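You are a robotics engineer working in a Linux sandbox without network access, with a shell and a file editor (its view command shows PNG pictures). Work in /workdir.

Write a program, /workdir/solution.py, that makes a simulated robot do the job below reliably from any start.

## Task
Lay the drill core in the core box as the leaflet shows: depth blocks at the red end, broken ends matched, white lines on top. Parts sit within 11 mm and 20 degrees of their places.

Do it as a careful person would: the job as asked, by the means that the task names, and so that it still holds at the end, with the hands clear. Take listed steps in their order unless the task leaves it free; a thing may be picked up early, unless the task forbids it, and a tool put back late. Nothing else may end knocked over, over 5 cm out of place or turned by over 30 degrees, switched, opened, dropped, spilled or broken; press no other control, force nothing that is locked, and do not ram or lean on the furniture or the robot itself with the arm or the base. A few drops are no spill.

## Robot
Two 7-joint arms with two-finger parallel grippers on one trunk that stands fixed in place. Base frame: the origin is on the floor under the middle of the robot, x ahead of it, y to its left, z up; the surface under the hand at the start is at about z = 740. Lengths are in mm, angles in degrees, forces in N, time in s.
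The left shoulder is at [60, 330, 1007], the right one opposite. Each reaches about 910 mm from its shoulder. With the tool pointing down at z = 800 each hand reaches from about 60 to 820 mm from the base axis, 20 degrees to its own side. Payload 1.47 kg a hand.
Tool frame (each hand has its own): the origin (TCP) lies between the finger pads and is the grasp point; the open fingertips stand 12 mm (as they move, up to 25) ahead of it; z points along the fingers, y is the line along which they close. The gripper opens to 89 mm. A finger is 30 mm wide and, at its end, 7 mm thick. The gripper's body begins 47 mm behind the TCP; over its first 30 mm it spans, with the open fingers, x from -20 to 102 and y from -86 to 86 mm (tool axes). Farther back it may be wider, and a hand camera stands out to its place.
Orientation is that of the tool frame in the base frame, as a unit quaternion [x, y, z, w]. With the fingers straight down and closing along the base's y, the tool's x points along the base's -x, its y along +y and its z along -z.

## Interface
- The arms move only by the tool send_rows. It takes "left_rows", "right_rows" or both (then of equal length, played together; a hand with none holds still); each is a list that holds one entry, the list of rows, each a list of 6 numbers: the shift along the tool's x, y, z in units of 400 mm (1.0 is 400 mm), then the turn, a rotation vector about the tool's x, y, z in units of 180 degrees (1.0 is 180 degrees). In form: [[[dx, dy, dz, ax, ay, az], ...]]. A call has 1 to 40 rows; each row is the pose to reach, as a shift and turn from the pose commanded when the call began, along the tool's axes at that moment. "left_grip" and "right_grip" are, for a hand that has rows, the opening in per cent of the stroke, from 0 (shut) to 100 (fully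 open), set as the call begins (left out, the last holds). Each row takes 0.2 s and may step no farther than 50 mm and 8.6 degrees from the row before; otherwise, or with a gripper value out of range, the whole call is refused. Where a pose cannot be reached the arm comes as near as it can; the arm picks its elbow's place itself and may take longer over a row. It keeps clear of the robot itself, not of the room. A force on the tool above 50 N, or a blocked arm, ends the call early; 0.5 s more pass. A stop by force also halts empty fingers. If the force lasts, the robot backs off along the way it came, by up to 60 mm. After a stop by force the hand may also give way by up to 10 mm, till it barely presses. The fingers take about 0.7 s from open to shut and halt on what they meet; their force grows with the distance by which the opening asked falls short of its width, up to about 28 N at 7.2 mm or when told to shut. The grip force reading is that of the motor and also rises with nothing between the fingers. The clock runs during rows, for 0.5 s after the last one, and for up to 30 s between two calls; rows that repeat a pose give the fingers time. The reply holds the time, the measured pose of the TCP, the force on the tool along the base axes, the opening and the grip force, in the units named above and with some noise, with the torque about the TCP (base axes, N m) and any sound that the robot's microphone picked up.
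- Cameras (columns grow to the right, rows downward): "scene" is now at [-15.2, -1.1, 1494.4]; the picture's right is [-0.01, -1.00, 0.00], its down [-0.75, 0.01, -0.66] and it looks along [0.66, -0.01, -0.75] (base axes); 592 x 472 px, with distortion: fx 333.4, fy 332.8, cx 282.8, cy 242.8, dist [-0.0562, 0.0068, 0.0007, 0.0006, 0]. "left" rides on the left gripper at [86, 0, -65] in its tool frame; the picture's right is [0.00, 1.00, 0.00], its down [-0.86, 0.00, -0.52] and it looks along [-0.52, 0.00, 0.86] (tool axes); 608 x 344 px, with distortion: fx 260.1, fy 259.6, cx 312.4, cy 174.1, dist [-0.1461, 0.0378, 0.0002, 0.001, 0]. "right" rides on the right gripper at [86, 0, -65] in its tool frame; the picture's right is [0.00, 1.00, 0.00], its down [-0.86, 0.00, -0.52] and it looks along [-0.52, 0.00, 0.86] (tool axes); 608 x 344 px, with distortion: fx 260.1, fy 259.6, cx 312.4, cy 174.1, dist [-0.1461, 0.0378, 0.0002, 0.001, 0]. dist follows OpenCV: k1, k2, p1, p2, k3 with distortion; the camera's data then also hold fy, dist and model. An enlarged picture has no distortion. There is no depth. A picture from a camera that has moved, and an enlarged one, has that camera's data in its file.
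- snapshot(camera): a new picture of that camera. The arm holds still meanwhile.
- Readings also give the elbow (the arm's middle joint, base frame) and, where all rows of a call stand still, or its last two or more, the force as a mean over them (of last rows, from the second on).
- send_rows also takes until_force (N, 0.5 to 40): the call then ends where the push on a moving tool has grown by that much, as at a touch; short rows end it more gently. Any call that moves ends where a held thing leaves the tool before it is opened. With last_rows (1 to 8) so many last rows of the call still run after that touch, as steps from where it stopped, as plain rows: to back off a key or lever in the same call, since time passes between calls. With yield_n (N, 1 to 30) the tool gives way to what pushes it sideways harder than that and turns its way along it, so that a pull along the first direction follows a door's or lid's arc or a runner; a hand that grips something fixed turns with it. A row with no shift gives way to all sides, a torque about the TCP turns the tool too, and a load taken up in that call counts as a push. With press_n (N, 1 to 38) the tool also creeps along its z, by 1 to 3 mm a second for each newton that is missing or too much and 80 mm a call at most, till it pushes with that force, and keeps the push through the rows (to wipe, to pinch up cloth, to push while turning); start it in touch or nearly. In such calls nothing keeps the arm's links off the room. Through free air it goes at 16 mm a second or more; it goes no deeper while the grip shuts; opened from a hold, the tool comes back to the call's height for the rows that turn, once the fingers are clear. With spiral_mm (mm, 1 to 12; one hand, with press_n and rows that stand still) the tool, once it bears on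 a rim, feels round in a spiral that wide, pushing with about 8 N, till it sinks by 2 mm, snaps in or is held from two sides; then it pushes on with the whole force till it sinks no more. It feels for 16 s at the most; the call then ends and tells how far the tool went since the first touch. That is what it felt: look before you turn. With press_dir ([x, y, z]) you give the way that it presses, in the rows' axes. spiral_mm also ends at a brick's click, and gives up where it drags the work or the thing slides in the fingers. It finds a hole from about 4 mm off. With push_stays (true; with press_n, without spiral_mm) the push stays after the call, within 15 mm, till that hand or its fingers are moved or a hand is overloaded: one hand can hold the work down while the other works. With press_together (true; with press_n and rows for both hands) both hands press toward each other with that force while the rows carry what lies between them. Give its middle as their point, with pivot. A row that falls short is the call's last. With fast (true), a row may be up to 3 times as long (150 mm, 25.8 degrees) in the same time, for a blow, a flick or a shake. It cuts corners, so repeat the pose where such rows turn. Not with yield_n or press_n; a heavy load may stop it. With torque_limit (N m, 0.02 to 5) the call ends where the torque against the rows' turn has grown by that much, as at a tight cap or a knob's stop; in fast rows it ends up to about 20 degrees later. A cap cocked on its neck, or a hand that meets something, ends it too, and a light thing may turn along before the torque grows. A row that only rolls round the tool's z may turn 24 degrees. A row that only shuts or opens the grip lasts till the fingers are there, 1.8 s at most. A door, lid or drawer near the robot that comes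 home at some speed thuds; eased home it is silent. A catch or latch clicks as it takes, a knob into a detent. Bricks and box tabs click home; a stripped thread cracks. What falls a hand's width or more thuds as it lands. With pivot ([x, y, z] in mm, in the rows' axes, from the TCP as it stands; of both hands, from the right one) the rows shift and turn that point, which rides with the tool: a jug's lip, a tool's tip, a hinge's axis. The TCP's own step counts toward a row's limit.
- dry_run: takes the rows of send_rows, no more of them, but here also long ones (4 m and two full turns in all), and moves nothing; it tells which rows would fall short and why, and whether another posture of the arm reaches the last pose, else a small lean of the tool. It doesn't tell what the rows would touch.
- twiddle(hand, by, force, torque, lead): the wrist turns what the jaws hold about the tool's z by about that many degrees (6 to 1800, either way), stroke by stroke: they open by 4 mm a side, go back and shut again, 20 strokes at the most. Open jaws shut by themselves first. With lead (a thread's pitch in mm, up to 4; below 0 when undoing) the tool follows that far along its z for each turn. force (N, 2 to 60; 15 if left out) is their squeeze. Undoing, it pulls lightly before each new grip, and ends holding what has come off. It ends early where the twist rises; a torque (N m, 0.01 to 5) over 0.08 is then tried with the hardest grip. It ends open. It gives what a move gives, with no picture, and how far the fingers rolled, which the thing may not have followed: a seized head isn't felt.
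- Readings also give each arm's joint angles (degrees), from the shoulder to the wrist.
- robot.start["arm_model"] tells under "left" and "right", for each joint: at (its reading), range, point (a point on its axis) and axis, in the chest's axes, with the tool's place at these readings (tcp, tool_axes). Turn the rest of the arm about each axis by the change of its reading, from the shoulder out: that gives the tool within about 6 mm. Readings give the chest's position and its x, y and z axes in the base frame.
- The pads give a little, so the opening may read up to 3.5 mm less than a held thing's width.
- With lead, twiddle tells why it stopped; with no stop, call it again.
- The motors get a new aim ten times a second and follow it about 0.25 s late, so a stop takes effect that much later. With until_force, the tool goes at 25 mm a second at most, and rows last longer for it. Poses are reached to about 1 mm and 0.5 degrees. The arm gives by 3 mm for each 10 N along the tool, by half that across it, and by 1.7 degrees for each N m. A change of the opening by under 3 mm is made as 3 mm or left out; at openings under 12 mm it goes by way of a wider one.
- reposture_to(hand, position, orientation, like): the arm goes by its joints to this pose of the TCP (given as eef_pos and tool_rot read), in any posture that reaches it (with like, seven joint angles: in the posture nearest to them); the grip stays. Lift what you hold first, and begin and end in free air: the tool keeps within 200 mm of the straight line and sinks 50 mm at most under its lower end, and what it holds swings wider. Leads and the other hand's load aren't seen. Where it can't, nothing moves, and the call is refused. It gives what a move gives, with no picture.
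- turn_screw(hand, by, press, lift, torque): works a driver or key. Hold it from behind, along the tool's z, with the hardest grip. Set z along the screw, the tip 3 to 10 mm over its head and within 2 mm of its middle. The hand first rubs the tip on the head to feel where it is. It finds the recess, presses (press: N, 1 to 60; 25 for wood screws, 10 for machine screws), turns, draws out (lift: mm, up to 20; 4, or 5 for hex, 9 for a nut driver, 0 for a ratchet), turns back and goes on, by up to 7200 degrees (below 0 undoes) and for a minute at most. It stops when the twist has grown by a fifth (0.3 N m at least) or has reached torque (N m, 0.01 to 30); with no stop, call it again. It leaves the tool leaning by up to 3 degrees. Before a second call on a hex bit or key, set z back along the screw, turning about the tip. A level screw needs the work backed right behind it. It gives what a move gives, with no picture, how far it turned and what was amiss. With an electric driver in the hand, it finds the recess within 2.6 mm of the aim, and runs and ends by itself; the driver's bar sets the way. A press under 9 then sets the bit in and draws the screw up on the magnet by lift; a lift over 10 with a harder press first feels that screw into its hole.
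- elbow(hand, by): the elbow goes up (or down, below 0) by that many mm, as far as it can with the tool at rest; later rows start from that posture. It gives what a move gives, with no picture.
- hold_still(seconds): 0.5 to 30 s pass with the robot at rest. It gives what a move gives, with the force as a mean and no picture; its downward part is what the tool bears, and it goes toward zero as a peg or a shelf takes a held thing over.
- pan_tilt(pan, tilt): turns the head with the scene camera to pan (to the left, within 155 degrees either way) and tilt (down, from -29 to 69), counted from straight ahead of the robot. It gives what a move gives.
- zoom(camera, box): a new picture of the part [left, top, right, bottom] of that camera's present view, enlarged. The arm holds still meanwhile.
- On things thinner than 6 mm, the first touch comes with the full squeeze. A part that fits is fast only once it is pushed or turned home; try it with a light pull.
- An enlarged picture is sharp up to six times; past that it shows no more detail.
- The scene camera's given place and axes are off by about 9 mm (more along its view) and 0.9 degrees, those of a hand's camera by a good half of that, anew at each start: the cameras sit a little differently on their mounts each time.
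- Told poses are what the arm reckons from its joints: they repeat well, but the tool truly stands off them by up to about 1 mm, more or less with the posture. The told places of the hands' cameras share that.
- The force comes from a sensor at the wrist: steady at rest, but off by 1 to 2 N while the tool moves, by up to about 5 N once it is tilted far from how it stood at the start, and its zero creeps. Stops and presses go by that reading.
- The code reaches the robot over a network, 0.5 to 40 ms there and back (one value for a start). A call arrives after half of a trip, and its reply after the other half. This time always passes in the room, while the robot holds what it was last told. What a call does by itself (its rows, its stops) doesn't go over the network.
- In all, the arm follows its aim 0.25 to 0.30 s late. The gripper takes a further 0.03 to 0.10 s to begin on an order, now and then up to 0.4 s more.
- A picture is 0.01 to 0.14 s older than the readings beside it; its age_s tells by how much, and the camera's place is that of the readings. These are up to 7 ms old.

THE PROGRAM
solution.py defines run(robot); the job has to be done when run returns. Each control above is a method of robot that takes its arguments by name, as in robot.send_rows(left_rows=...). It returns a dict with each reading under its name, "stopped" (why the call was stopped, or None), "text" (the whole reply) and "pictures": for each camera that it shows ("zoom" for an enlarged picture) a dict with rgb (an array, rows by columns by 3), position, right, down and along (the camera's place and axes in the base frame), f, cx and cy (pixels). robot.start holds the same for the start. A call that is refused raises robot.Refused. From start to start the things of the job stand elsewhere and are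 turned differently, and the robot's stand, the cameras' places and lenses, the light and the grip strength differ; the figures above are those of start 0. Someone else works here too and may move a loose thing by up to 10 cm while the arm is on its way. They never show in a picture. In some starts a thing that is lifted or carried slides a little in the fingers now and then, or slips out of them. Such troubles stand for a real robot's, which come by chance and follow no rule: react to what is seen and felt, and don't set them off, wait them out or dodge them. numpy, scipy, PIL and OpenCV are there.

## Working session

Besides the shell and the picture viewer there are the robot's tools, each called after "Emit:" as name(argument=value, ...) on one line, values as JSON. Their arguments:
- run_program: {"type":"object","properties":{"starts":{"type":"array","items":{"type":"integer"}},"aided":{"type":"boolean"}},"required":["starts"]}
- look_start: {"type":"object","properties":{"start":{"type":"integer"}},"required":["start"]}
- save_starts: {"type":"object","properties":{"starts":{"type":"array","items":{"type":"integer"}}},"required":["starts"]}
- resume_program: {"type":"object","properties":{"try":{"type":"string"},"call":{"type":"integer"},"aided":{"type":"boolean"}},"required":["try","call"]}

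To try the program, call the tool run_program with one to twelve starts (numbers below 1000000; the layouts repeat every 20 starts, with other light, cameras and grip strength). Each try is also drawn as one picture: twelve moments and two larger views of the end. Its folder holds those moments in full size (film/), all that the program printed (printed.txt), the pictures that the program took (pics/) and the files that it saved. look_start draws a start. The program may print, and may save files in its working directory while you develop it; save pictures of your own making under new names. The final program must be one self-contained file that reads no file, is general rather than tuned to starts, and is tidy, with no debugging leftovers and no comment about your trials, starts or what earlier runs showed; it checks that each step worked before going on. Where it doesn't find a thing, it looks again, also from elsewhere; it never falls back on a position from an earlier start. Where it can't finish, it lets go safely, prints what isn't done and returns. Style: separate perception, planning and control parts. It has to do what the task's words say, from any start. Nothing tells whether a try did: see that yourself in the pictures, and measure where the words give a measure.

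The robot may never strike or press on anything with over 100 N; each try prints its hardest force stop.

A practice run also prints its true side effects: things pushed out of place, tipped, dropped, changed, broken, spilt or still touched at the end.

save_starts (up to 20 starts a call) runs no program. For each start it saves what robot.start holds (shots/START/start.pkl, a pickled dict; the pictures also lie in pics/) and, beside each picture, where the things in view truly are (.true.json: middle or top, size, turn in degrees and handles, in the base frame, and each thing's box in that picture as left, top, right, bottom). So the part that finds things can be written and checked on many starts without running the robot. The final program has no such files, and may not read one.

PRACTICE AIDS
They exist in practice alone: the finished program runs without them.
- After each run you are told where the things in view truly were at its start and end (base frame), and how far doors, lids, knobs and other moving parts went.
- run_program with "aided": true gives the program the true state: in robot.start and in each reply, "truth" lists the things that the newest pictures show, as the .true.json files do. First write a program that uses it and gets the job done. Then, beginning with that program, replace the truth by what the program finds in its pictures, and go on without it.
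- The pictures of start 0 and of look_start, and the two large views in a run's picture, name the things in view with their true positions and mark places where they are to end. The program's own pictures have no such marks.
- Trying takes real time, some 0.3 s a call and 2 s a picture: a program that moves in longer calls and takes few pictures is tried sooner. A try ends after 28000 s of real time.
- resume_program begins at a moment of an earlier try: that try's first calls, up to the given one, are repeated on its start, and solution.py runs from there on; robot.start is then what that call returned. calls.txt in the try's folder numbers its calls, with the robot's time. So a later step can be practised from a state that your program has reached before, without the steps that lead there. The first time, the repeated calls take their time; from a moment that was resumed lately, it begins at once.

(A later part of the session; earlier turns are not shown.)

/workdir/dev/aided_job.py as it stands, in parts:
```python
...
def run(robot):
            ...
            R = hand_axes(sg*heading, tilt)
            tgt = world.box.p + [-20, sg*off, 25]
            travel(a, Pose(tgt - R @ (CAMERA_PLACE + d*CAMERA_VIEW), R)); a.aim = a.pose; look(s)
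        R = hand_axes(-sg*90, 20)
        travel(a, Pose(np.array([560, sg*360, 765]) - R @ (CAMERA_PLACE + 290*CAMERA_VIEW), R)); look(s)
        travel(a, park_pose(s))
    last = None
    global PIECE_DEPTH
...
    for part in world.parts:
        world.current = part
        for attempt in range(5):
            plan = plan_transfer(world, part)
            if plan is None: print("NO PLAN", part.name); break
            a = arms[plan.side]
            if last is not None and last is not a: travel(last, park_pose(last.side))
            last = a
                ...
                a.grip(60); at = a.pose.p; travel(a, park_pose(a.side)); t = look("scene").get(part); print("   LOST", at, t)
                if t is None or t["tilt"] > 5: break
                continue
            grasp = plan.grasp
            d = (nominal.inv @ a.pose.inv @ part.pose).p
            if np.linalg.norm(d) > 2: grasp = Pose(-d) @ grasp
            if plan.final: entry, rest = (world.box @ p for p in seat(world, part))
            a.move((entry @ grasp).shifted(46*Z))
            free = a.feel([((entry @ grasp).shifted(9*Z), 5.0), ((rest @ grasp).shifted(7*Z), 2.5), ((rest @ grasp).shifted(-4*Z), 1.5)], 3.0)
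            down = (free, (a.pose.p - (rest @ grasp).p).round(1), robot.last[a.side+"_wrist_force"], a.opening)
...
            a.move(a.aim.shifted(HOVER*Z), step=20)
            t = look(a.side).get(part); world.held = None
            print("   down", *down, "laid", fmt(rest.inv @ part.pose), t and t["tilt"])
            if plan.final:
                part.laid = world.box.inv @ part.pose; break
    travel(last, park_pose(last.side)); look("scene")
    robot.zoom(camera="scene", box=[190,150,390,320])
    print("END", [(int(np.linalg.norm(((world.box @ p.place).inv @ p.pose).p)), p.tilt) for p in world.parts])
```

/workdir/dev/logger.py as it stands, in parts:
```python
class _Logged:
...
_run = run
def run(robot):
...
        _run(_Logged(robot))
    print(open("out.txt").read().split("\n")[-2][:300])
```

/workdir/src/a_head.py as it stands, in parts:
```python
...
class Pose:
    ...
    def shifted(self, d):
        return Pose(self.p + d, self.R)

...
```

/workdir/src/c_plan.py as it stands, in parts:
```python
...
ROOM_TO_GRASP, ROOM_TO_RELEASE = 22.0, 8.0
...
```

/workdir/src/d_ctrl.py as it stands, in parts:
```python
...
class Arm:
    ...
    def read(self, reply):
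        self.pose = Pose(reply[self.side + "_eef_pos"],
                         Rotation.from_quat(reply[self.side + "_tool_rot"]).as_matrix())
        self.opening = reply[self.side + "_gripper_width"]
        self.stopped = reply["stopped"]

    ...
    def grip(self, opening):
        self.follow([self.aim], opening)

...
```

```bash
cd /workdir; python3 - <<'EOF'
s=open('dev/aided_job.py').read()
s=s.replace("PIECE_DEPTH = 5.5","PIECE_DEPTH = 4.0")
s=s.replace("[((entry @ grasp).shifted(5*Z), 5.0), ((rest @ grasp).shifted(4*Z), 2.0), ((rest @ grasp).shifted(-4*Z), 1.2)]","[((entry @ grasp).shifted(9*Z), 5.0), ((rest @ grasp).shifted(7*Z), 2.5), ((rest @ grasp).shifted(-4*Z), 1.5)]")
s=s.replace("            a.grip(plan.width + ROOM_TO_RELEASE)\n","            if not part.is_block: a.grip(plan.width + 2.2)\n            w1 = a.opening\n            a.grip(plan.width + ROOM_TO_RELEASE); down += (w1, a.opening)\n")
open('dev/aided_job.py','w').write(s)
s=open('dev/logger.py').read()
s=s.replace("""    _run(_Logged(robot))""","""    import contextlib
    with open("out.txt", "w", buffering=1) as f, contextlib.redirect_stdout(f):
        _run(_Logged(robot))
    print(open("out.txt").read().split("\\n")[-2][:300])""")
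open('dev/logger.py','w').write(s)
EOF
cat src/a_head.py src/c_plan.py src/d_ctrl.py dev/aided_job.py dev/logger.py > solution.py; python3 -c "import solution"
```

```text
(no output)
```

Emit:
run_program(starts=[2,6,10,12,13,15,16,17,18,19], aided=true)

```text
start 2: the program ran to its end; ended at 530 s after 306 calls; force stops 0; side effects: none; picture: runs/008_start2/film.png
truly, at the start (base frame, mm): core box middle [586.0, 8.0, 765.0], turned -88.0 degrees; yellow depth block middle [805.0, 235.0, 763.0], turned -78.0 degrees; core piece middle [482.0, -417.0, 764.0], turned -112.0 degrees; core piece middle [510.0, 402.0, 764.0], turned 93.0 degrees; core piece middle [594.0, -328.0, 764.0], turned -112.0 degrees; core piece middle [586.0, 289.0, 764.0], turned -87.0 degrees; blue depth block middle [784.0, -289.0, 763.0], turned -92.0 degrees; core piece middle [468.0, -268.0, 764.0], turned 68.0 degrees; core piece middle [516.0, 283.0, 764.0], turned -87.0 degrees; core piece middle [548.0, -441.0, 764.0], turned -112.0 degrees; core piece middle [657.0, 284.0, 764.0], turned 93.0 degrees; white depth block middle [744.0, 389.0, 763.0], turned -91.0 degrees; core piece middle [650.0, 408.0, 764.0], turned -87.0 degrees; core piece middle [530.0, -301.0, 764.0], turned -112.0 degrees; core piece middle [580.0, 406.0, 764.0], turned 93.0 degrees; core piece middle [421.0, -383.0, 764.0], turned -112.0 degrees
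truly, at the end (base frame, mm): core box middle [586.0, 8.0, 765.0], turned -88.0 degrees; yellow depth block middle [644.0, 162.0, 775.0], turned -88.0 degrees; core piece middle [645.0, 115.0, 770.0], turned -88.0 degrees; core piece middle [648.0, 44.0, 770.0], turned -88.0 degrees; core piece middle [650.0, -41.0, 770.0], turned -88.0 degrees; core piece middle [654.0, -107.0, 770.0], turned -88.0 degrees; blue depth block middle [581.0, 160.0, 775.0], turned -88.0 degrees; core piece middle [583.0, 100.0, 770.0], turned -88.0 degrees; core piece middle [586.0, 36.0, 770.0], turned -88.0 degrees; core piece middle [588.0, -43.0, 770.0], turned -88.0 degrees; core piece middle [592.0, -117.0, 770.0], turned -88.0 degrees; white depth block middle [519.0, 158.0, 775.0], turned -88.0 degrees; core piece middle [521.0, 107.0, 770.0], turned -88.0 degrees; core piece middle [523.0, 33.0, 770.0], turned -88.0 degrees; core piece middle [525.0, -33.0, 770.0], turned -88.0 degrees; core piece middle [528.0, -106.0, 770.0], turned -88.0 degrees
END [(0, 0), (2, 0), (3, 0), (4, 0), (3, 0), (0, 0), (0, 0), (1, 0), (1, 0), (2, 0), (0, 0), (1, 0), (1, 0), (2, 0), (2, 0)]

start 6: the program ran to its end; ended at 394 s after 235 calls; force stops 0; side effects: none; picture: runs/008_start6/film.png
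truly, at the start (base frame, mm): core box middle [642.0, 18.0, 765.0], turned -86.0 degrees; yellow depth block middle [741.0, 282.0, 763.0], turned -84.0 degrees; core piece middle [490.0, -428.0, 764.0], turned -110.0 degrees; core piece middle [452.0, 418.0, 764.0], turned 100.0 degrees; core piece middle [599.0, -336.0, 764.0], turned -110.0 degrees; core piece middle [541.0, 316.0, 764.0], turned -80.0 degrees; blue depth block middle [686.0, -324.0, 763.0], turned -99.0 degrees; core piece middle [471.0, -279.0, 764.0], turned 70.0 degrees; core piece middle [473.0, 301.0, 764.0], turned -80.0 degrees; core piece middle [557.0, -450.0, 764.0], turned -110.0 degrees; core piece middle [612.0, 320.0, 764.0], turned 100.0 degrees; white depth block middle [803.0, 242.0, 763.0], turned -69.0 degrees; core piece middle [590.0, 442.0, 764.0], turned -80.0 degrees; core piece middle [534.0, -311.0, 764.0], turned -110.0 degrees; core piece middle [521.0, 431.0, 764.0], turned 100.0 degrees; core piece middle [428.0, -396.0, 764.0], turned -110.0 degrees
truly, at the end (base frame, mm): core box middle [642.0, 18.0, 765.0], turned -86.0 degrees; yellow depth block middle [694.0, 175.0, 775.0], turned -86.0 degrees; core piece middle [697.0, 126.0, 770.0], turned -86.0 degrees; core piece middle [551.0, 229.0, 761.0], turned -17.0 degrees; core piece middle [701.0, 47.0, 770.0], turned -85.0 degrees; core piece middle [541.0, 316.0, 764.0], turned -80.0 degrees; blue depth block middle [633.0, 171.0, 775.0], turned -86.0 degrees; core piece middle [635.0, 112.0, 770.0], turned -87.0 degrees; core piece middle [473.0, 301.0, 764.0], turned -82.0 degrees; core piece middle [641.0, 16.0, 770.0], turned -87.0 degrees; core piece middle [612.0, 320.0, 764.0], turned 100.0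 degrees; white depth block middle [570.0, 167.0, 775.0], turned -86.0 degrees; core piece middle [573.0, 117.0, 770.0], turned -86.0 degrees; core piece middle [577.0, 43.0, 770.0], turned -86.0 degrees; core piece middle [582.0, -23.0, 770.0], turned -86.0 degrees; core piece middle [587.0, -96.0, 770.0], turned -86.0 degrees
END [(1, 0), (1, 0), (232, 96), (80, 45), (447, 0), (2, 0), (2, 3), (304, 0), (50, 0), (436, 0), (1, 0), (2, 0), (3, 0), (4, 0), (4, 0)]

start 10: the program ran to its end; ended at 497 s after 295 calls; force stops 0; side effects: none; picture: runs/008_start10/film.png
truly, at the start (base frame, mm): core box middle [584.0, -14.0, 765.0], turned -86.0 degrees; yellow depth block middle [808.0, 291.0, 763.0], turned -86.0 degrees; core piece middle [494.0, -423.0, 764.0], turned -79.0 degrees; core piece middle [479.0, 378.0, 764.0], turned 114.0 degrees; core piece middle [538.0, -287.0, 764.0], turned -79.0 degrees; core piece middle [590.0, 301.0, 764.0], turned -66.0 degrees; blue depth block middle [665.0, -341.0, 763.0], turned -52.0 degrees; core piece middle [399.0, -306.0, 764.0], turned 101.0 degrees; core piece middle [527.0, 269.0, 764.0], turned -66.0 degrees; core piece middle [562.0, -407.0, 764.0], turned -79.0 degrees; core piece middle [658.0, 321.0, 764.0], turned 114.0 degrees; white depth block middle [742.0, 297.0, 763.0], turned -96.0 degrees; core piece middle [607.0, 435.0, 764.0], turned -66.0 degrees; core piece middle [470.0, -300.0, 764.0], turned -79.0 degrees; core piece middle [542.0, 407.0, 764.0], turned 114.0 degrees; core piece middle [424.0, -428.0, 764.0], turned -79.0 degrees
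truly, at the end (base frame, mm): core box middle [584.0, -14.0, 765.0], turned -86.0 degrees; yellow depth block middle [634.0, 142.0, 775.0], turned -92.0 degrees; core piece middle [489.0, -399.0, 764.0], turned -79.0 degrees; core piece middle [640.0, 82.0, 770.0], turned -85.0 degrees; core piece middle [646.0, -3.0, 770.0], turned -86.0 degrees; core piece middle [650.0, -69.0, 770.0], turned -86.0 degrees; blue depth block middle [574.0, 135.0, 775.0], turned -86.0 degrees; core piece middle [579.0, 76.0, 770.0], turned -86.0 degrees; core piece middle [583.0, 13.0, 770.0], turned -86.0 degrees; core piece middle [589.0, -66.0, 770.0], turned -86.0 degrees; core piece middle [592.0, -142.0, 770.0], turned -86.0 degrees; white depth block middle [512.0, 134.0, 775.0], turned -86.0 degrees; core piece middle [514.0, 84.0, 770.0], turned -86.0 degrees; core piece middle [519.0, 10.0, 770.0], turned -87.0 degrees; core piece middle [524.0, -55.0, 770.0], turned -86.0 degrees; core piece middle [530.0, -129.0, 770.0], turned -86.0 degrees
END [(1, 0), (514, 45), (61, 0), (61, 0), (60, 0), (2, 0), (2, 0), (1, 0), (1, 0), (1, 0), (1, 0), (1, 0), (2, 0), (4, 0), (3, 0)]

start 12: the program ran to its end; ended at 501 s after 285 calls; force stops 0; side effects: none; picture: runs/008_start12/film.png
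truly, at the start (base frame, mm): core box middle [614.0, 11.0, 765.0], turned -85.0 degrees; yellow depth block middle [821.0, 244.0, 763.0], turned -67.0 degrees; core piece middle [588.0, -415.0, 764.0], turned -90.0 degrees; core piece middle [472.0, 403.0, 764.0], turned 102.0 degrees; core piece middle [660.0, -291.0, 764.0], turned -90.0 degrees; core piece middle [565.0, 305.0, 764.0], turned -78.0 degrees; blue depth block middle [750.0, -296.0, 763.0], turned -72.0 degrees; core piece middle [520.0, -282.0, 764.0], turned 90.0 degrees; core piece middle [498.0, 287.0, 764.0], turned -78.0 degrees; core piece middle [658.0, -413.0, 764.0], turned -90.0 degrees; core piece middle [636.0, 311.0, 764.0], turned 102.0 degrees; white depth block middle [718.0, 281.0, 763.0], turned -107.0 degrees; core piece middle [609.0, 432.0, 764.0], turned -78.0 degrees; core piece middle [590.0, -290.0, 764.0], turned -90.0 degrees; core piece middle [540.0, 419.0, 764.0], turned 102.0 degrees; core piece middle [519.0, -406.0, 764.0], turned -90.0 degrees
truly, at the end (base frame, mm): core box middle [614.0, 11.0, 765.0], turned -85.0 degrees; yellow depth block middle [663.0, 169.0, 775.0], turned -85.0 degrees; core piece middle [668.0, 121.0, 770.0], turned -85.0 degrees; core piece middle [674.0, 50.0, 770.0], turned -85.0 degrees; core piece middle [680.0, -35.0, 770.0], turned -85.0 degrees; core piece middle [689.0, -102.0, 770.0], turned -85.0 degrees; blue depth block middle [601.0, 162.0, 775.0], turned -85.0 degrees; core piece middle [607.0, 103.0, 770.0], turned -85.0 degrees; core piece middle [612.0, 37.0, 770.0], turned -85.0 degrees; core piece middle [620.0, -42.0, 770.0], turned -84.0 degrees; core piece middle [626.0, -117.0, 770.0], turned -85.0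 degrees; white depth block middle [540.0, 157.0, 775.0], turned -85.0 degrees; core piece middle [544.0, 107.0, 770.0], turned -85.0 degrees; core piece middle [549.0, 34.0, 770.0], turned -85.0 degrees; core piece middle [555.0, -32.0, 770.0], turned -85.0 degrees; core piece middle [562.0, -107.0, 770.0], turned -85.0 degrees
END [(1, 0), (2, 0), (3, 0), (3, 0), (2, 0), (0, 0), (1, 0), (1, 0), (1, 0), (1, 0), (1, 0), (1, 0), (2, 0), (3, 0), (1, 0)]

start 13: the program ran to its end; ended at 505 s after 289 calls; force stops 0; side effects: none; picture: runs/008_start13/film.png
truly, at the start (base frame, mm): core box middle [634.0, -10.0, 765.0], turned -93.0 degrees; yellow depth block middle [794.0, 282.0, 763.0], turned -56.0 degrees; core piece middle [483.0, -426.0, 764.0], turned -115.0 degrees; core piece middle [453.0, 399.0, 764.0], turned 102.0 degrees; core piece middle [599.0, -342.0, 764.0], turned -115.0 degrees; core piece middle [545.0, 300.0, 764.0], turned -78.0 degrees; blue depth block middle [698.0, -341.0, 763.0], turned -72.0 degrees; core piece middle [475.0, -277.0, 764.0], turned 65.0 degrees; core piece middle [477.0, 282.0, 764.0], turned -78.0 degrees; core piece middle [548.0, -453.0, 764.0], turned -115.0 degrees; core piece middle [616.0, 305.0, 764.0], turned 102.0 degrees; white depth block middle [758.0, 358.0, 763.0], turned -109.0 degrees; core piece middle [590.0, 427.0, 764.0], turned -78.0 degrees; core piece middle [536.0, -313.0, 764.0], turned -115.0 degrees; core piece middle [521.0, 414.0, 764.0], turned 102.0 degrees; core piece middle [423.0, -390.0, 764.0], turned -115.0 degrees
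truly, at the end (base frame, mm): core box middle [634.0, -10.0, 765.0], turned -93.0 degrees; yellow depth block middle [705.0, 138.0, 775.0], turned -93.0 degrees; core piece middle [702.0, 90.0, 770.0], turned -93.0 degrees; core piece middle [698.0, 19.0, 770.0], turned -93.0 degrees; core piece middle [694.0, -66.0, 770.0], turned -93.0 degrees; core piece middle [690.0, -131.0, 770.0], turned -93.0 degrees; blue depth block middle [642.0, 143.0, 775.0], turned -93.0 degrees; core piece middle [639.0, 84.0, 770.0], turned -93.0 degrees; core piece middle [637.0, 22.0, 770.0], turned -93.0 degrees; core piece middle [631.0, -57.0, 770.0], turned -93.0 degrees; core piece middle [629.0, -132.0, 770.0], turned -93.0 degrees; white depth block middle [581.0, 146.0, 775.0], turned -93.0 degrees; core piece middle [579.0, 97.0, 770.0], turned -93.0 degrees; core piece middle [573.0, 23.0, 770.0], turned -93.0 degrees; core piece middle [571.0, -43.0, 770.0], turned -93.0 degrees; core piece middle [566.0, -116.0, 770.0], turned -93.0 degrees
END [(0, 0), (1, 0), (1, 0), (2, 0), (2, 0), (1, 0), (2, 0), (4, 0), (5, 0), (5, 0), (1, 0), (3, 0), (3, 0), (5, 0), (4, 0)]

start 15: the program ran to its end; ended at 517 s after 293 calls; force stops 0; side effects: none; picture: runs/008_start15/film.png
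truly, at the start (base frame, mm): core box middle [612.0, -1.0, 765.0], turned -88.0 degrees; yellow depth block middle [742.0, 236.0, 763.0], turned -91.0 degrees; core piece middle [496.0, -415.0, 764.0], turned -119.0 degrees; core piece middle [479.0, 382.0, 764.0], turned 113.0 degrees; core piece middle [617.0, -341.0, 764.0], turned -119.0 degrees; core piece middle [588.0, 301.0, 764.0], turned -67.0 degrees; blue depth block middle [762.0, -269.0, 763.0], turned -122.0 degrees; core piece middle [499.0, -266.0, 764.0], turned 61.0 degrees; core piece middle [524.0, 271.0, 764.0], turned -67.0 degrees; core piece middle [558.0, -447.0, 764.0], turned -119.0 degrees; core piece middle [656.0, 319.0, 764.0], turned 113.0 degrees; white depth block middle [793.0, 352.0, 763.0], turned -90.0 degrees; core piece middle [608.0, 434.0, 764.0], turned -67.0 degrees; core piece middle [557.0, -306.0, 764.0], turned -119.0 degrees; core piece middle [543.0, 409.0, 764.0], turned 113.0 degrees; core piece middle [439.0, -374.0, 764.0], turned -119.0 degrees
truly, at the end (base frame, mm): core box middle [612.0, -1.0, 765.0], turned -88.0 degrees; yellow depth block middle [669.0, 154.0, 775.0], turned -88.0 degrees; core piece middle [672.0, 106.0, 770.0], turned -88.0 degrees; core piece middle [673.0, 34.0, 770.0], turned -88.0 degrees; core piece middle [677.0, -50.0, 770.0], turned -88.0 degrees; core piece middle [679.0, -115.0, 770.0], turned -88.0 degrees; blue depth block middle [607.0, 151.0, 775.0], turned -88.0 degrees; core piece middle [609.0, 92.0, 770.0], turned -88.0 degrees; core piece middle [611.0, 29.0, 770.0], turned -88.0 degrees; core piece middle [613.0, -50.0, 770.0], turned -88.0 degrees; core piece middle [617.0, -126.0, 770.0], turned -88.0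 degrees; white depth block middle [545.0, 149.0, 775.0], turned -88.0 degrees; core piece middle [546.0, 99.0, 770.0], turned -88.0 degrees; core piece middle [549.0, 24.0, 770.0], turned -88.0 degrees; core piece middle [551.0, -43.0, 770.0], turned -88.0 degrees; core piece middle [553.0, -117.0, 770.0], turned -88.0 degrees
END [(0, 0), (2, 0), (2, 0), (4, 0), (3, 0), (0, 0), (1, 0), (2, 0), (3, 0), (1, 0), (0, 0), (1, 0), (1, 0), (1, 0), (0, 0)]

start 16: the program ran to its end; ended at 444 s after 267 calls; force stops 0; side effects: none; picture: runs/008_start16/film.png
truly, at the start (base frame, mm): core box middle [620.0, 0.0, 765.0], turned -90.0 degrees; yellow depth block middle [701.0, 222.0, 763.0], turned -79.0 degrees; core piece middle [522.0, -386.0, 764.0], turned -91.0 degrees; core piece middle [479.0, 389.0, 764.0], turned 94.0 degrees; core piece middle [593.0, -262.0, 764.0], turned -91.0 degrees; core piece middle [557.0, 278.0, 764.0], turned -86.0 degrees; blue depth block middle [659.0, -354.0, 763.0], turned -88.0 degrees; core piece middle [453.0, -252.0, 764.0], turned 89.0 degrees; core piece middle [487.0, 270.0, 764.0], turned -86.0 degrees; core piece middle [592.0, -384.0, 764.0], turned -91.0 degrees; core piece middle [627.0, 274.0, 764.0], turned 94.0 degrees; white depth block middle [814.0, 279.0, 763.0], turned -51.0 degrees; core piece middle [618.0, 398.0, 764.0], turned -86.0 degrees; core piece middle [523.0, -261.0, 764.0], turned -91.0 degrees; core piece middle [548.0, 395.0, 764.0], turned 94.0 degrees; core piece middle [452.0, -377.0, 764.0], turned -91.0 degrees
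truly, at the end (base frame, mm): core box middle [620.0, 0.0, 765.0], turned -90.0 degrees; yellow depth block middle [682.0, 153.0, 775.0], turned -90.0 degrees; core piece middle [684.0, 105.0, 770.0], turned -90.0 degrees; core piece middle [683.0, 34.0, 770.0], turned -90.0 degrees; core piece middle [683.0, -51.0, 770.0], turned -90.0 degrees; core piece middle [682.0, -115.0, 770.0], turned -90.0 degrees; blue depth block middle [621.0, 152.0, 775.0], turned -90.0 degrees; core piece middle [621.0, 93.0, 770.0], turned -90.0 degrees; core piece middle [620.0, 30.0, 770.0], turned -90.0 degrees; core piece middle [621.0, -50.0, 770.0], turned -90.0 degrees; core piece middle [619.0, -126.0, 770.0], turned -90.0 degrees; white depth block middle [558.0, 153.0, 775.0], turned -90.0 degrees; core piece middle [558.0, 103.0, 770.0], turned -90.0 degrees; core piece middle [558.0, 29.0, 770.0], turned -90.0 degrees; core piece middle [558.0, -39.0, 770.0], turned -90.0 degrees; core piece middle [557.0, -113.0, 770.0], turned -90.0 degrees
END [(1, 0), (3, 0), (3, 0), (4, 0), (4, 0), (1, 0), (1, 0), (2, 0), (2, 0), (1, 0), (1, 0), (2, 0), (3, 0), (2, 0), (1, 0)]

start 17: the program ran to its end; ended at 491 s after 289 calls; force stops 0; side effects: none; picture: runs/008_start17/film.png
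truly, at the start (base frame, mm): core box middle [605.0, -8.0, 765.0], turned -89.0 degrees; yellow depth block middle [836.0, 269.0, 763.0], turned -88.0 degrees; core piece middle [538.0, -419.0, 764.0], turned -90.0 degrees; core piece middle [468.0, 403.0, 764.0], turned 88.0 degrees; core piece middle [607.0, -294.0, 764.0], turned -90.0 degrees; core piece middle [534.0, 284.0, 764.0], turned -92.0 degrees; blue depth block middle [791.0, -296.0, 763.0], turned -102.0 degrees; core piece middle [467.0, -287.0, 764.0], turned 90.0 degrees; core piece middle [464.0, 284.0, 764.0], turned -92.0 degrees; core piece middle [608.0, -416.0, 764.0], turned -90.0 degrees; core piece middle [603.0, 273.0, 764.0], turned 88.0 degrees; white depth block middle [781.0, 330.0, 763.0], turned -73.0 degrees; core piece middle [608.0, 398.0, 764.0], turned -92.0 degrees; core piece middle [537.0, -294.0, 764.0], turned -90.0 degrees; core piece middle [538.0, 401.0, 764.0], turned 88.0 degrees; core piece middle [468.0, -411.0, 764.0], turned -90.0 degrees
truly, at the end (base frame, mm): core box middle [605.0, -8.0, 765.0], turned -89.0 degrees; yellow depth block middle [665.0, 144.0, 775.0], turned -89.0 degrees; core piece middle [666.0, 96.0, 770.0], turned -88.0 degrees; core piece middle [667.0, 24.0, 770.0], turned -89.0 degrees; core piece middle [668.0, -61.0, 770.0], turned -89.0 degrees; core piece middle [670.0, -126.0, 770.0], turned -89.0 degrees; blue depth block middle [602.0, 144.0, 775.0], turned -89.0 degrees; core piece middle [603.0, 85.0, 770.0], turned -90.0 degrees; core piece middle [604.0, 21.0, 770.0], turned -89.0 degrees; core piece middle [607.0, -58.0, 770.0], turned -89.0 degrees; core piece middle [608.0, -135.0, 770.0], turned -89.0 degrees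; white depth block middle [541.0, 144.0, 775.0], turned -89.0 degrees; core piece middle [540.0, 93.0, 770.0], turned -89.0 degrees; core piece middle [543.0, 18.0, 770.0], turned -89.0 degrees; core piece middle [543.0, -49.0, 770.0], turned -89.0 degrees; core piece middle [545.0, -123.0, 770.0], turned -89.0 degrees
END [(1, 0), (0, 0), (0, 0), (1, 0), (1, 0), (0, 0), (1, 0), (1, 0), (2, 0), (1, 0), (1, 0), (1, 0), (1, 0), (1, 0), (0, 0)]

start 18: the program ran to its end; ended at 540 s after 314 calls; force stops 0; side effects: none; picture: runs/008_start18/film.png
truly, at the start (base frame, mm): core box middle [665.0, 16.0, 765.0], turned -92.0 degrees; yellow depth block middle [750.0, 241.0, 763.0], turned -85.0 degrees; core piece middle [578.0, -399.0, 764.0], turned -82.0 degrees; core piece middle [538.0, 427.0, 764.0], turned 83.0 degrees; core piece middle [630.0, -267.0, 764.0], turned -82.0 degrees; core piece middle [594.0, 303.0, 764.0], turned -97.0 degrees; blue depth block middle [721.0, -269.0, 763.0], turned -65.0 degrees; core piece middle [490.0, -278.0, 764.0], turned 98.0 degrees; core piece middle [524.0, 308.0, 764.0], turned -97.0 degrees; core piece middle [647.0, -387.0, 764.0], turned -82.0 degrees; core piece middle [662.0, 286.0, 764.0], turned 83.0 degrees; white depth block middle [768.0, 315.0, 763.0], turned -114.0 degrees; core piece middle [677.0, 410.0, 764.0], turned -97.0 degrees; core piece middle [561.0, -275.0, 764.0], turned -82.0 degrees; core piece middle [607.0, 419.0, 764.0], turned 83.0 degrees; core piece middle [507.0, -401.0, 764.0], turned -82.0 degrees
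truly, at the end (base frame, mm): core box middle [665.0, 16.0, 765.0], turned -92.0 degrees; yellow depth block middle [734.0, 166.0, 775.0], turned -92.0 degrees; core piece middle [732.0, 118.0, 770.0], turned -92.0 degrees; core piece middle [728.0, 47.0, 770.0], turned -92.0 degrees; core piece middle [727.0, -38.0, 770.0], turned -92.0 degrees; core piece middle [724.0, -102.0, 770.0], turned -92.0 degrees; blue depth block middle [670.0, 167.0, 775.0], turned -92.0 degrees; core piece middle [669.0, 108.0, 770.0], turned -92.0 degrees; core piece middle [666.0, 45.0, 770.0], turned -92.0 degrees; core piece middle [663.0, -34.0, 770.0], turned -92.0 degrees; core piece middle [661.0, -109.0, 770.0], turned -92.0 degrees; white depth block middle [609.0, 171.0, 775.0], turned -92.0 degrees; core piece middle [607.0, 121.0, 770.0], turned -92.0 degrees; core piece middle [604.0, 47.0, 770.0], turned -92.0 degrees; core piece middle [601.0, -19.0, 770.0], turned -92.0 degrees; core piece middle [599.0, -92.0, 770.0], turned -92.0 degrees
END [(1, 0), (2, 0), (2, 0), (3, 0), (4, 0), (0, 0), (0, 0), (1, 0), (2, 0), (1, 0), (1, 0), (2, 0), (3, 0), (4, 0), (4, 0)]

start 19: the program ran to its end; ended at 480 s after 283 calls; force stops 0; side effects: none; picture: runs/008_start19/film.png
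truly, at the start (base frame, mm): core box middle [620.0, 0.0, 765.0], turned -90.0 degrees; yellow depth block middle [691.0, 226.0, 763.0], turned -69.0 degrees; core piece middle [519.0, -413.0, 764.0], turned -103.0 degrees; core piece middle [451.0, 413.0, 764.0], turned 78.0 degrees; core piece middle [616.0, -309.0, 764.0], turned -103.0 degrees; core piece middle [496.0, 285.0, 764.0], turned -102.0 degrees; blue depth block middle [801.0, -282.0, 763.0], turned -64.0 degrees; core piece middle [482.0, -268.0, 764.0], turned 77.0 degrees; core piece middle [426.0, 296.0, 764.0], turned -102.0 degrees; core piece middle [588.0, -427.0, 764.0], turned -103.0 degrees; core piece middle [562.0, 262.0, 764.0], turned 78.0 degrees; white depth block middle [765.0, 390.0, 763.0], turned -83.0 degrees; core piece middle [588.0, 383.0, 764.0], turned -102.0 degrees; core piece middle [548.0, -292.0, 764.0], turned -103.0 degrees; core piece middle [520.0, 399.0, 764.0], turned 78.0 degrees; core piece middle [453.0, -389.0, 764.0], turned -103.0 degrees
truly, at the end (base frame, mm): core box middle [620.0, 0.0, 765.0], turned -90.0 degrees; yellow depth block middle [682.0, 153.0, 775.0], turned -90.0 degrees; core piece middle [684.0, 104.0, 770.0], turned -90.0 degrees; core piece middle [684.0, 32.0, 770.0], turned -90.0 degrees; core piece middle [682.0, -53.0, 770.0], turned -90.0 degrees; core piece middle [684.0, -120.0, 770.0], turned -90.0 degrees; blue depth block middle [620.0, 152.0, 775.0], turned -90.0 degrees; core piece middle [621.0, 92.0, 770.0], turned -91.0 degrees; core piece middle [620.0, 28.0, 770.0], turned -90.0 degrees; core piece middle [620.0, -50.0, 770.0], turned -90.0 degrees; core piece middle [620.0, -127.0, 770.0], turned -90.0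 degrees; white depth block middle [558.0, 153.0, 775.0], turned -90.0 degrees; core piece middle [558.0, 104.0, 770.0], turned -90.0 degrees; core piece middle [558.0, 29.0, 770.0], turned -90.0 degrees; core piece middle [557.0, -40.0, 770.0], turned -90.0 degrees; core piece middle [558.0, -114.0, 770.0], turned -90.0 degrees
END [(1, 0), (2, 1), (2, 0), (2, 0), (1, 0), (0, 0), (1, 0), (0, 0), (2, 0), (0, 0), (1, 0), (2, 0), (3, 0), (1, 0), (0, 0)]
```

```bash
cd /workdir; for d in $(ls -d runs/008*); do echo $d; grep -v -E "^   down|angles|^END" $d/out.txt | grep -v -E "in hand \[ *-?[01]\.[0-9]? +-?[01]\.[0-9]? +-?[012]\.[0-9]? *\].* [0-3]$" | cut -c1-230; done
```

```text
runs/008_start10
   [66] stopped in row 4 (right hand): the held thing left the tool; the commanded pose is now the measured one
   carried 0.0 stopped in row 4 (right hand): the held thing left the tool; the commanded pose is now the measured one in hand [ 57.5 -38.7 -69.5] [0.2 0.2 1.4] 41
   MOVED brown-tan piece [ 489. -394.  764.] {'name': 'core piece', 'centre': [489.0, -399.0, 764.0], 'size': [72.0, 35.0, 35.0], 'yaw': -79.0, 'tilt': 45, 'foot_top_z': [739.0, 789.0]}
   LOST [ 518.4 -331.7  855.6] {'name': 'core piece', 'centre': [489.0, -399.0, 764.0], 'size': [72.0, 35.0, 35.0], 'yaw': -79.0, 'tilt': 45, 'foot_top_z': [739.0, 789.0]}
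   [78] stopped in row 5 (left hand): the held thing left the tool; the commanded pose is now the measured one
   lifted 35.4 0.0 stopped in row 5 (left hand): the held thing left the tool; the commanded pose is now the measured one in hand [  1.4   0.4 -58.5] [ 0.  -0.3 -0.3] 0
   LOST [478.2 380.  842. ] {'name': 'core piece', 'centre': [478.0, 379.0, 764.0], 'size': [100.0, 35.0, 35.0], 'yaw': 114.0, 'tilt': 0, 'foot_top_z': [746.0, 781.0]}
   lifted 35.4 35.4 None in hand [-0.6  0.2 -3.2] [0.  0.2 0.3] 0
   carried 35.4 None in hand [-0.3 -0.4 -3.7] [-0.2  0.2  0.1] 0
   carried 36.0 None in hand [-0.2 -0.  -4.3] [ 0.2 -0.1 -0.1] 2
   carried 35.4 None in hand [-0.4 -0.  -3.9] [-0.1  0.1  0.2] 0
runs/008_start12
runs/008_start13
runs/008_start15
   MOVED yellow block [742. 236. 763.] {'name': 'yellow depth block', 'centre': [664.0, 226.0, 763.0], 'size': [24.0, 36.0, 46.0], 'yaw': -90.0, 'tilt': 0, 'foot_top_z': [740.0, 786.0]}
   lifted 35.1 35.1 None in hand [ 0.6 -0.3 -3. ] [ 0.3 -0.2  0.1] 0
   carried 35.1 None in hand [-0.7  0.  -3.8] [-0.4  0.3  0.2] 1
runs/008_start16
   carried 35.1 None in hand [ 2.2 -0.3 -0.4] [-0.4  0.1 -0.1] 1
runs/008_start17
   touched on the way down [-0.1323502  -0.50525477  8.94936491] stopped in row 7 (left hand): the force on the tool changed by as much as was asked; the commanded pose now lies on the row's line, as far along as the tool got
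runs/008_start18
runs/008_start19
runs/008_start2
   lifted 0.0 0.0 None in hand [-13.7 -63.2 -68.5] [ 0.2  0.3 -0.2] 0
   LOST [802.5 251.3 857.5] {'name': 'yellow depth block', 'centre': [741.0, 235.0, 763.0], 'size': [24.0, 36.0, 46.0], 'yaw': -78.0, 'tilt': 0, 'foot_top_z': [740.0, 786.0]}
   touched on the way down [-0.73308605 -0.62455938  8.17508351] stopped in row 7 (right hand): the force on the tool changed by as much as was asked; the commanded pose now lies on the row's line, as far along as the tool got
runs/008_start6
   [85] stopped in row 12 (left hand): the held thing left the tool; the commanded pose is now the measured one
   MOVED cream-brown piece [542. 310. 764.] {'name': 'core piece', 'centre': [543.0, 316.0, 764.0], 'size': [85.0, 35.0, 35.0], 'yaw': -80.0, 'tilt': 4, 'foot_top_z': [745.0, 783.0]}
   carried 0.0 stopped in row 12 (left hand): the held thing left the tool; the commanded pose is now the measured one in hand [-26.   34.  -44.2] [0.  0.1 9.6] 50
   LOST [562.1 254.1 855.5] {'name': 'core piece', 'centre': [526.0, 278.0, 791.0], 'size': [100.0, 35.0, 35.0], 'yaw': 27.0, 'tilt': 50, 'foot_top_z': [740.0, 842.0]}
   [98] right hand out of reach, approached as far as the arm can: row 13 (row 13: the arm is stretched; short by 17.0 mm and 1.0 degrees)
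   [100] right hand out of reach, approached as far as the arm can: row 1 (row 1: the arm is stretched; short by 11.0 mm and 0.0 degrees)
   [101] right hand out of reach, approached as far as the arm can: row 7 (row 7: the arm is stretched; short by 6.0 mm and 0.0 degrees)
   [104] right hand out of reach, approached as far as the arm can: row 3 (row 3: the arm is stretched; short by 9.0 mm and 0.0 degrees)
NO PLAN cream-brown piece
   lifted 35.9 35.9 None in hand [ -2.    0.4 -19.9] [ 0.1  0.  -0.1] 6
   carried 35.9 None in hand [ -1.6  -0.2 -20.3] [ 0.  -0.3 -0. ] 7
NO PLAN grey-tan piece
   MOVED brown-grey piece [636. 118. 770.] {'name': 'core piece', 'centre': [634.0, 112.0, 770.0], 'size': [92.0, 35.0, 35.0], 'yaw': -87.0, 'tilt': 5, 'foot_top_z': [751.0, 789.0]}
NO PLAN green-red piece
   MOVED tan-red piece [528. 279. 791.] {'name': 'core piece', 'centre': [551.0, 229.0, 761.0], 'size': [100.0, 35.0, 35.0], 'yaw': -17.0, 'tilt': 96, 'foot_top_z': [738.0, 783.0]}
   MOVED cream-brown piece [544. 310. 764.] {'name': 'core piece', 'centre': [541.0, 316.0, 764.0], 'size': [85.0, 35.0, 35.0], 'yaw': -80.0, 'tilt': 0, 'foot_top_z': [746.0, 781.0]}
   MOVED brown-grey piece [634. 117. 770.] {'name': 'core piece', 'centre': [634.0, 112.0, 770.0], 'size': [92.0, 35.0, 35.0], 'yaw': -87.0, 'tilt': 3, 'foot_top_z': [751.0, 788.0]}
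```

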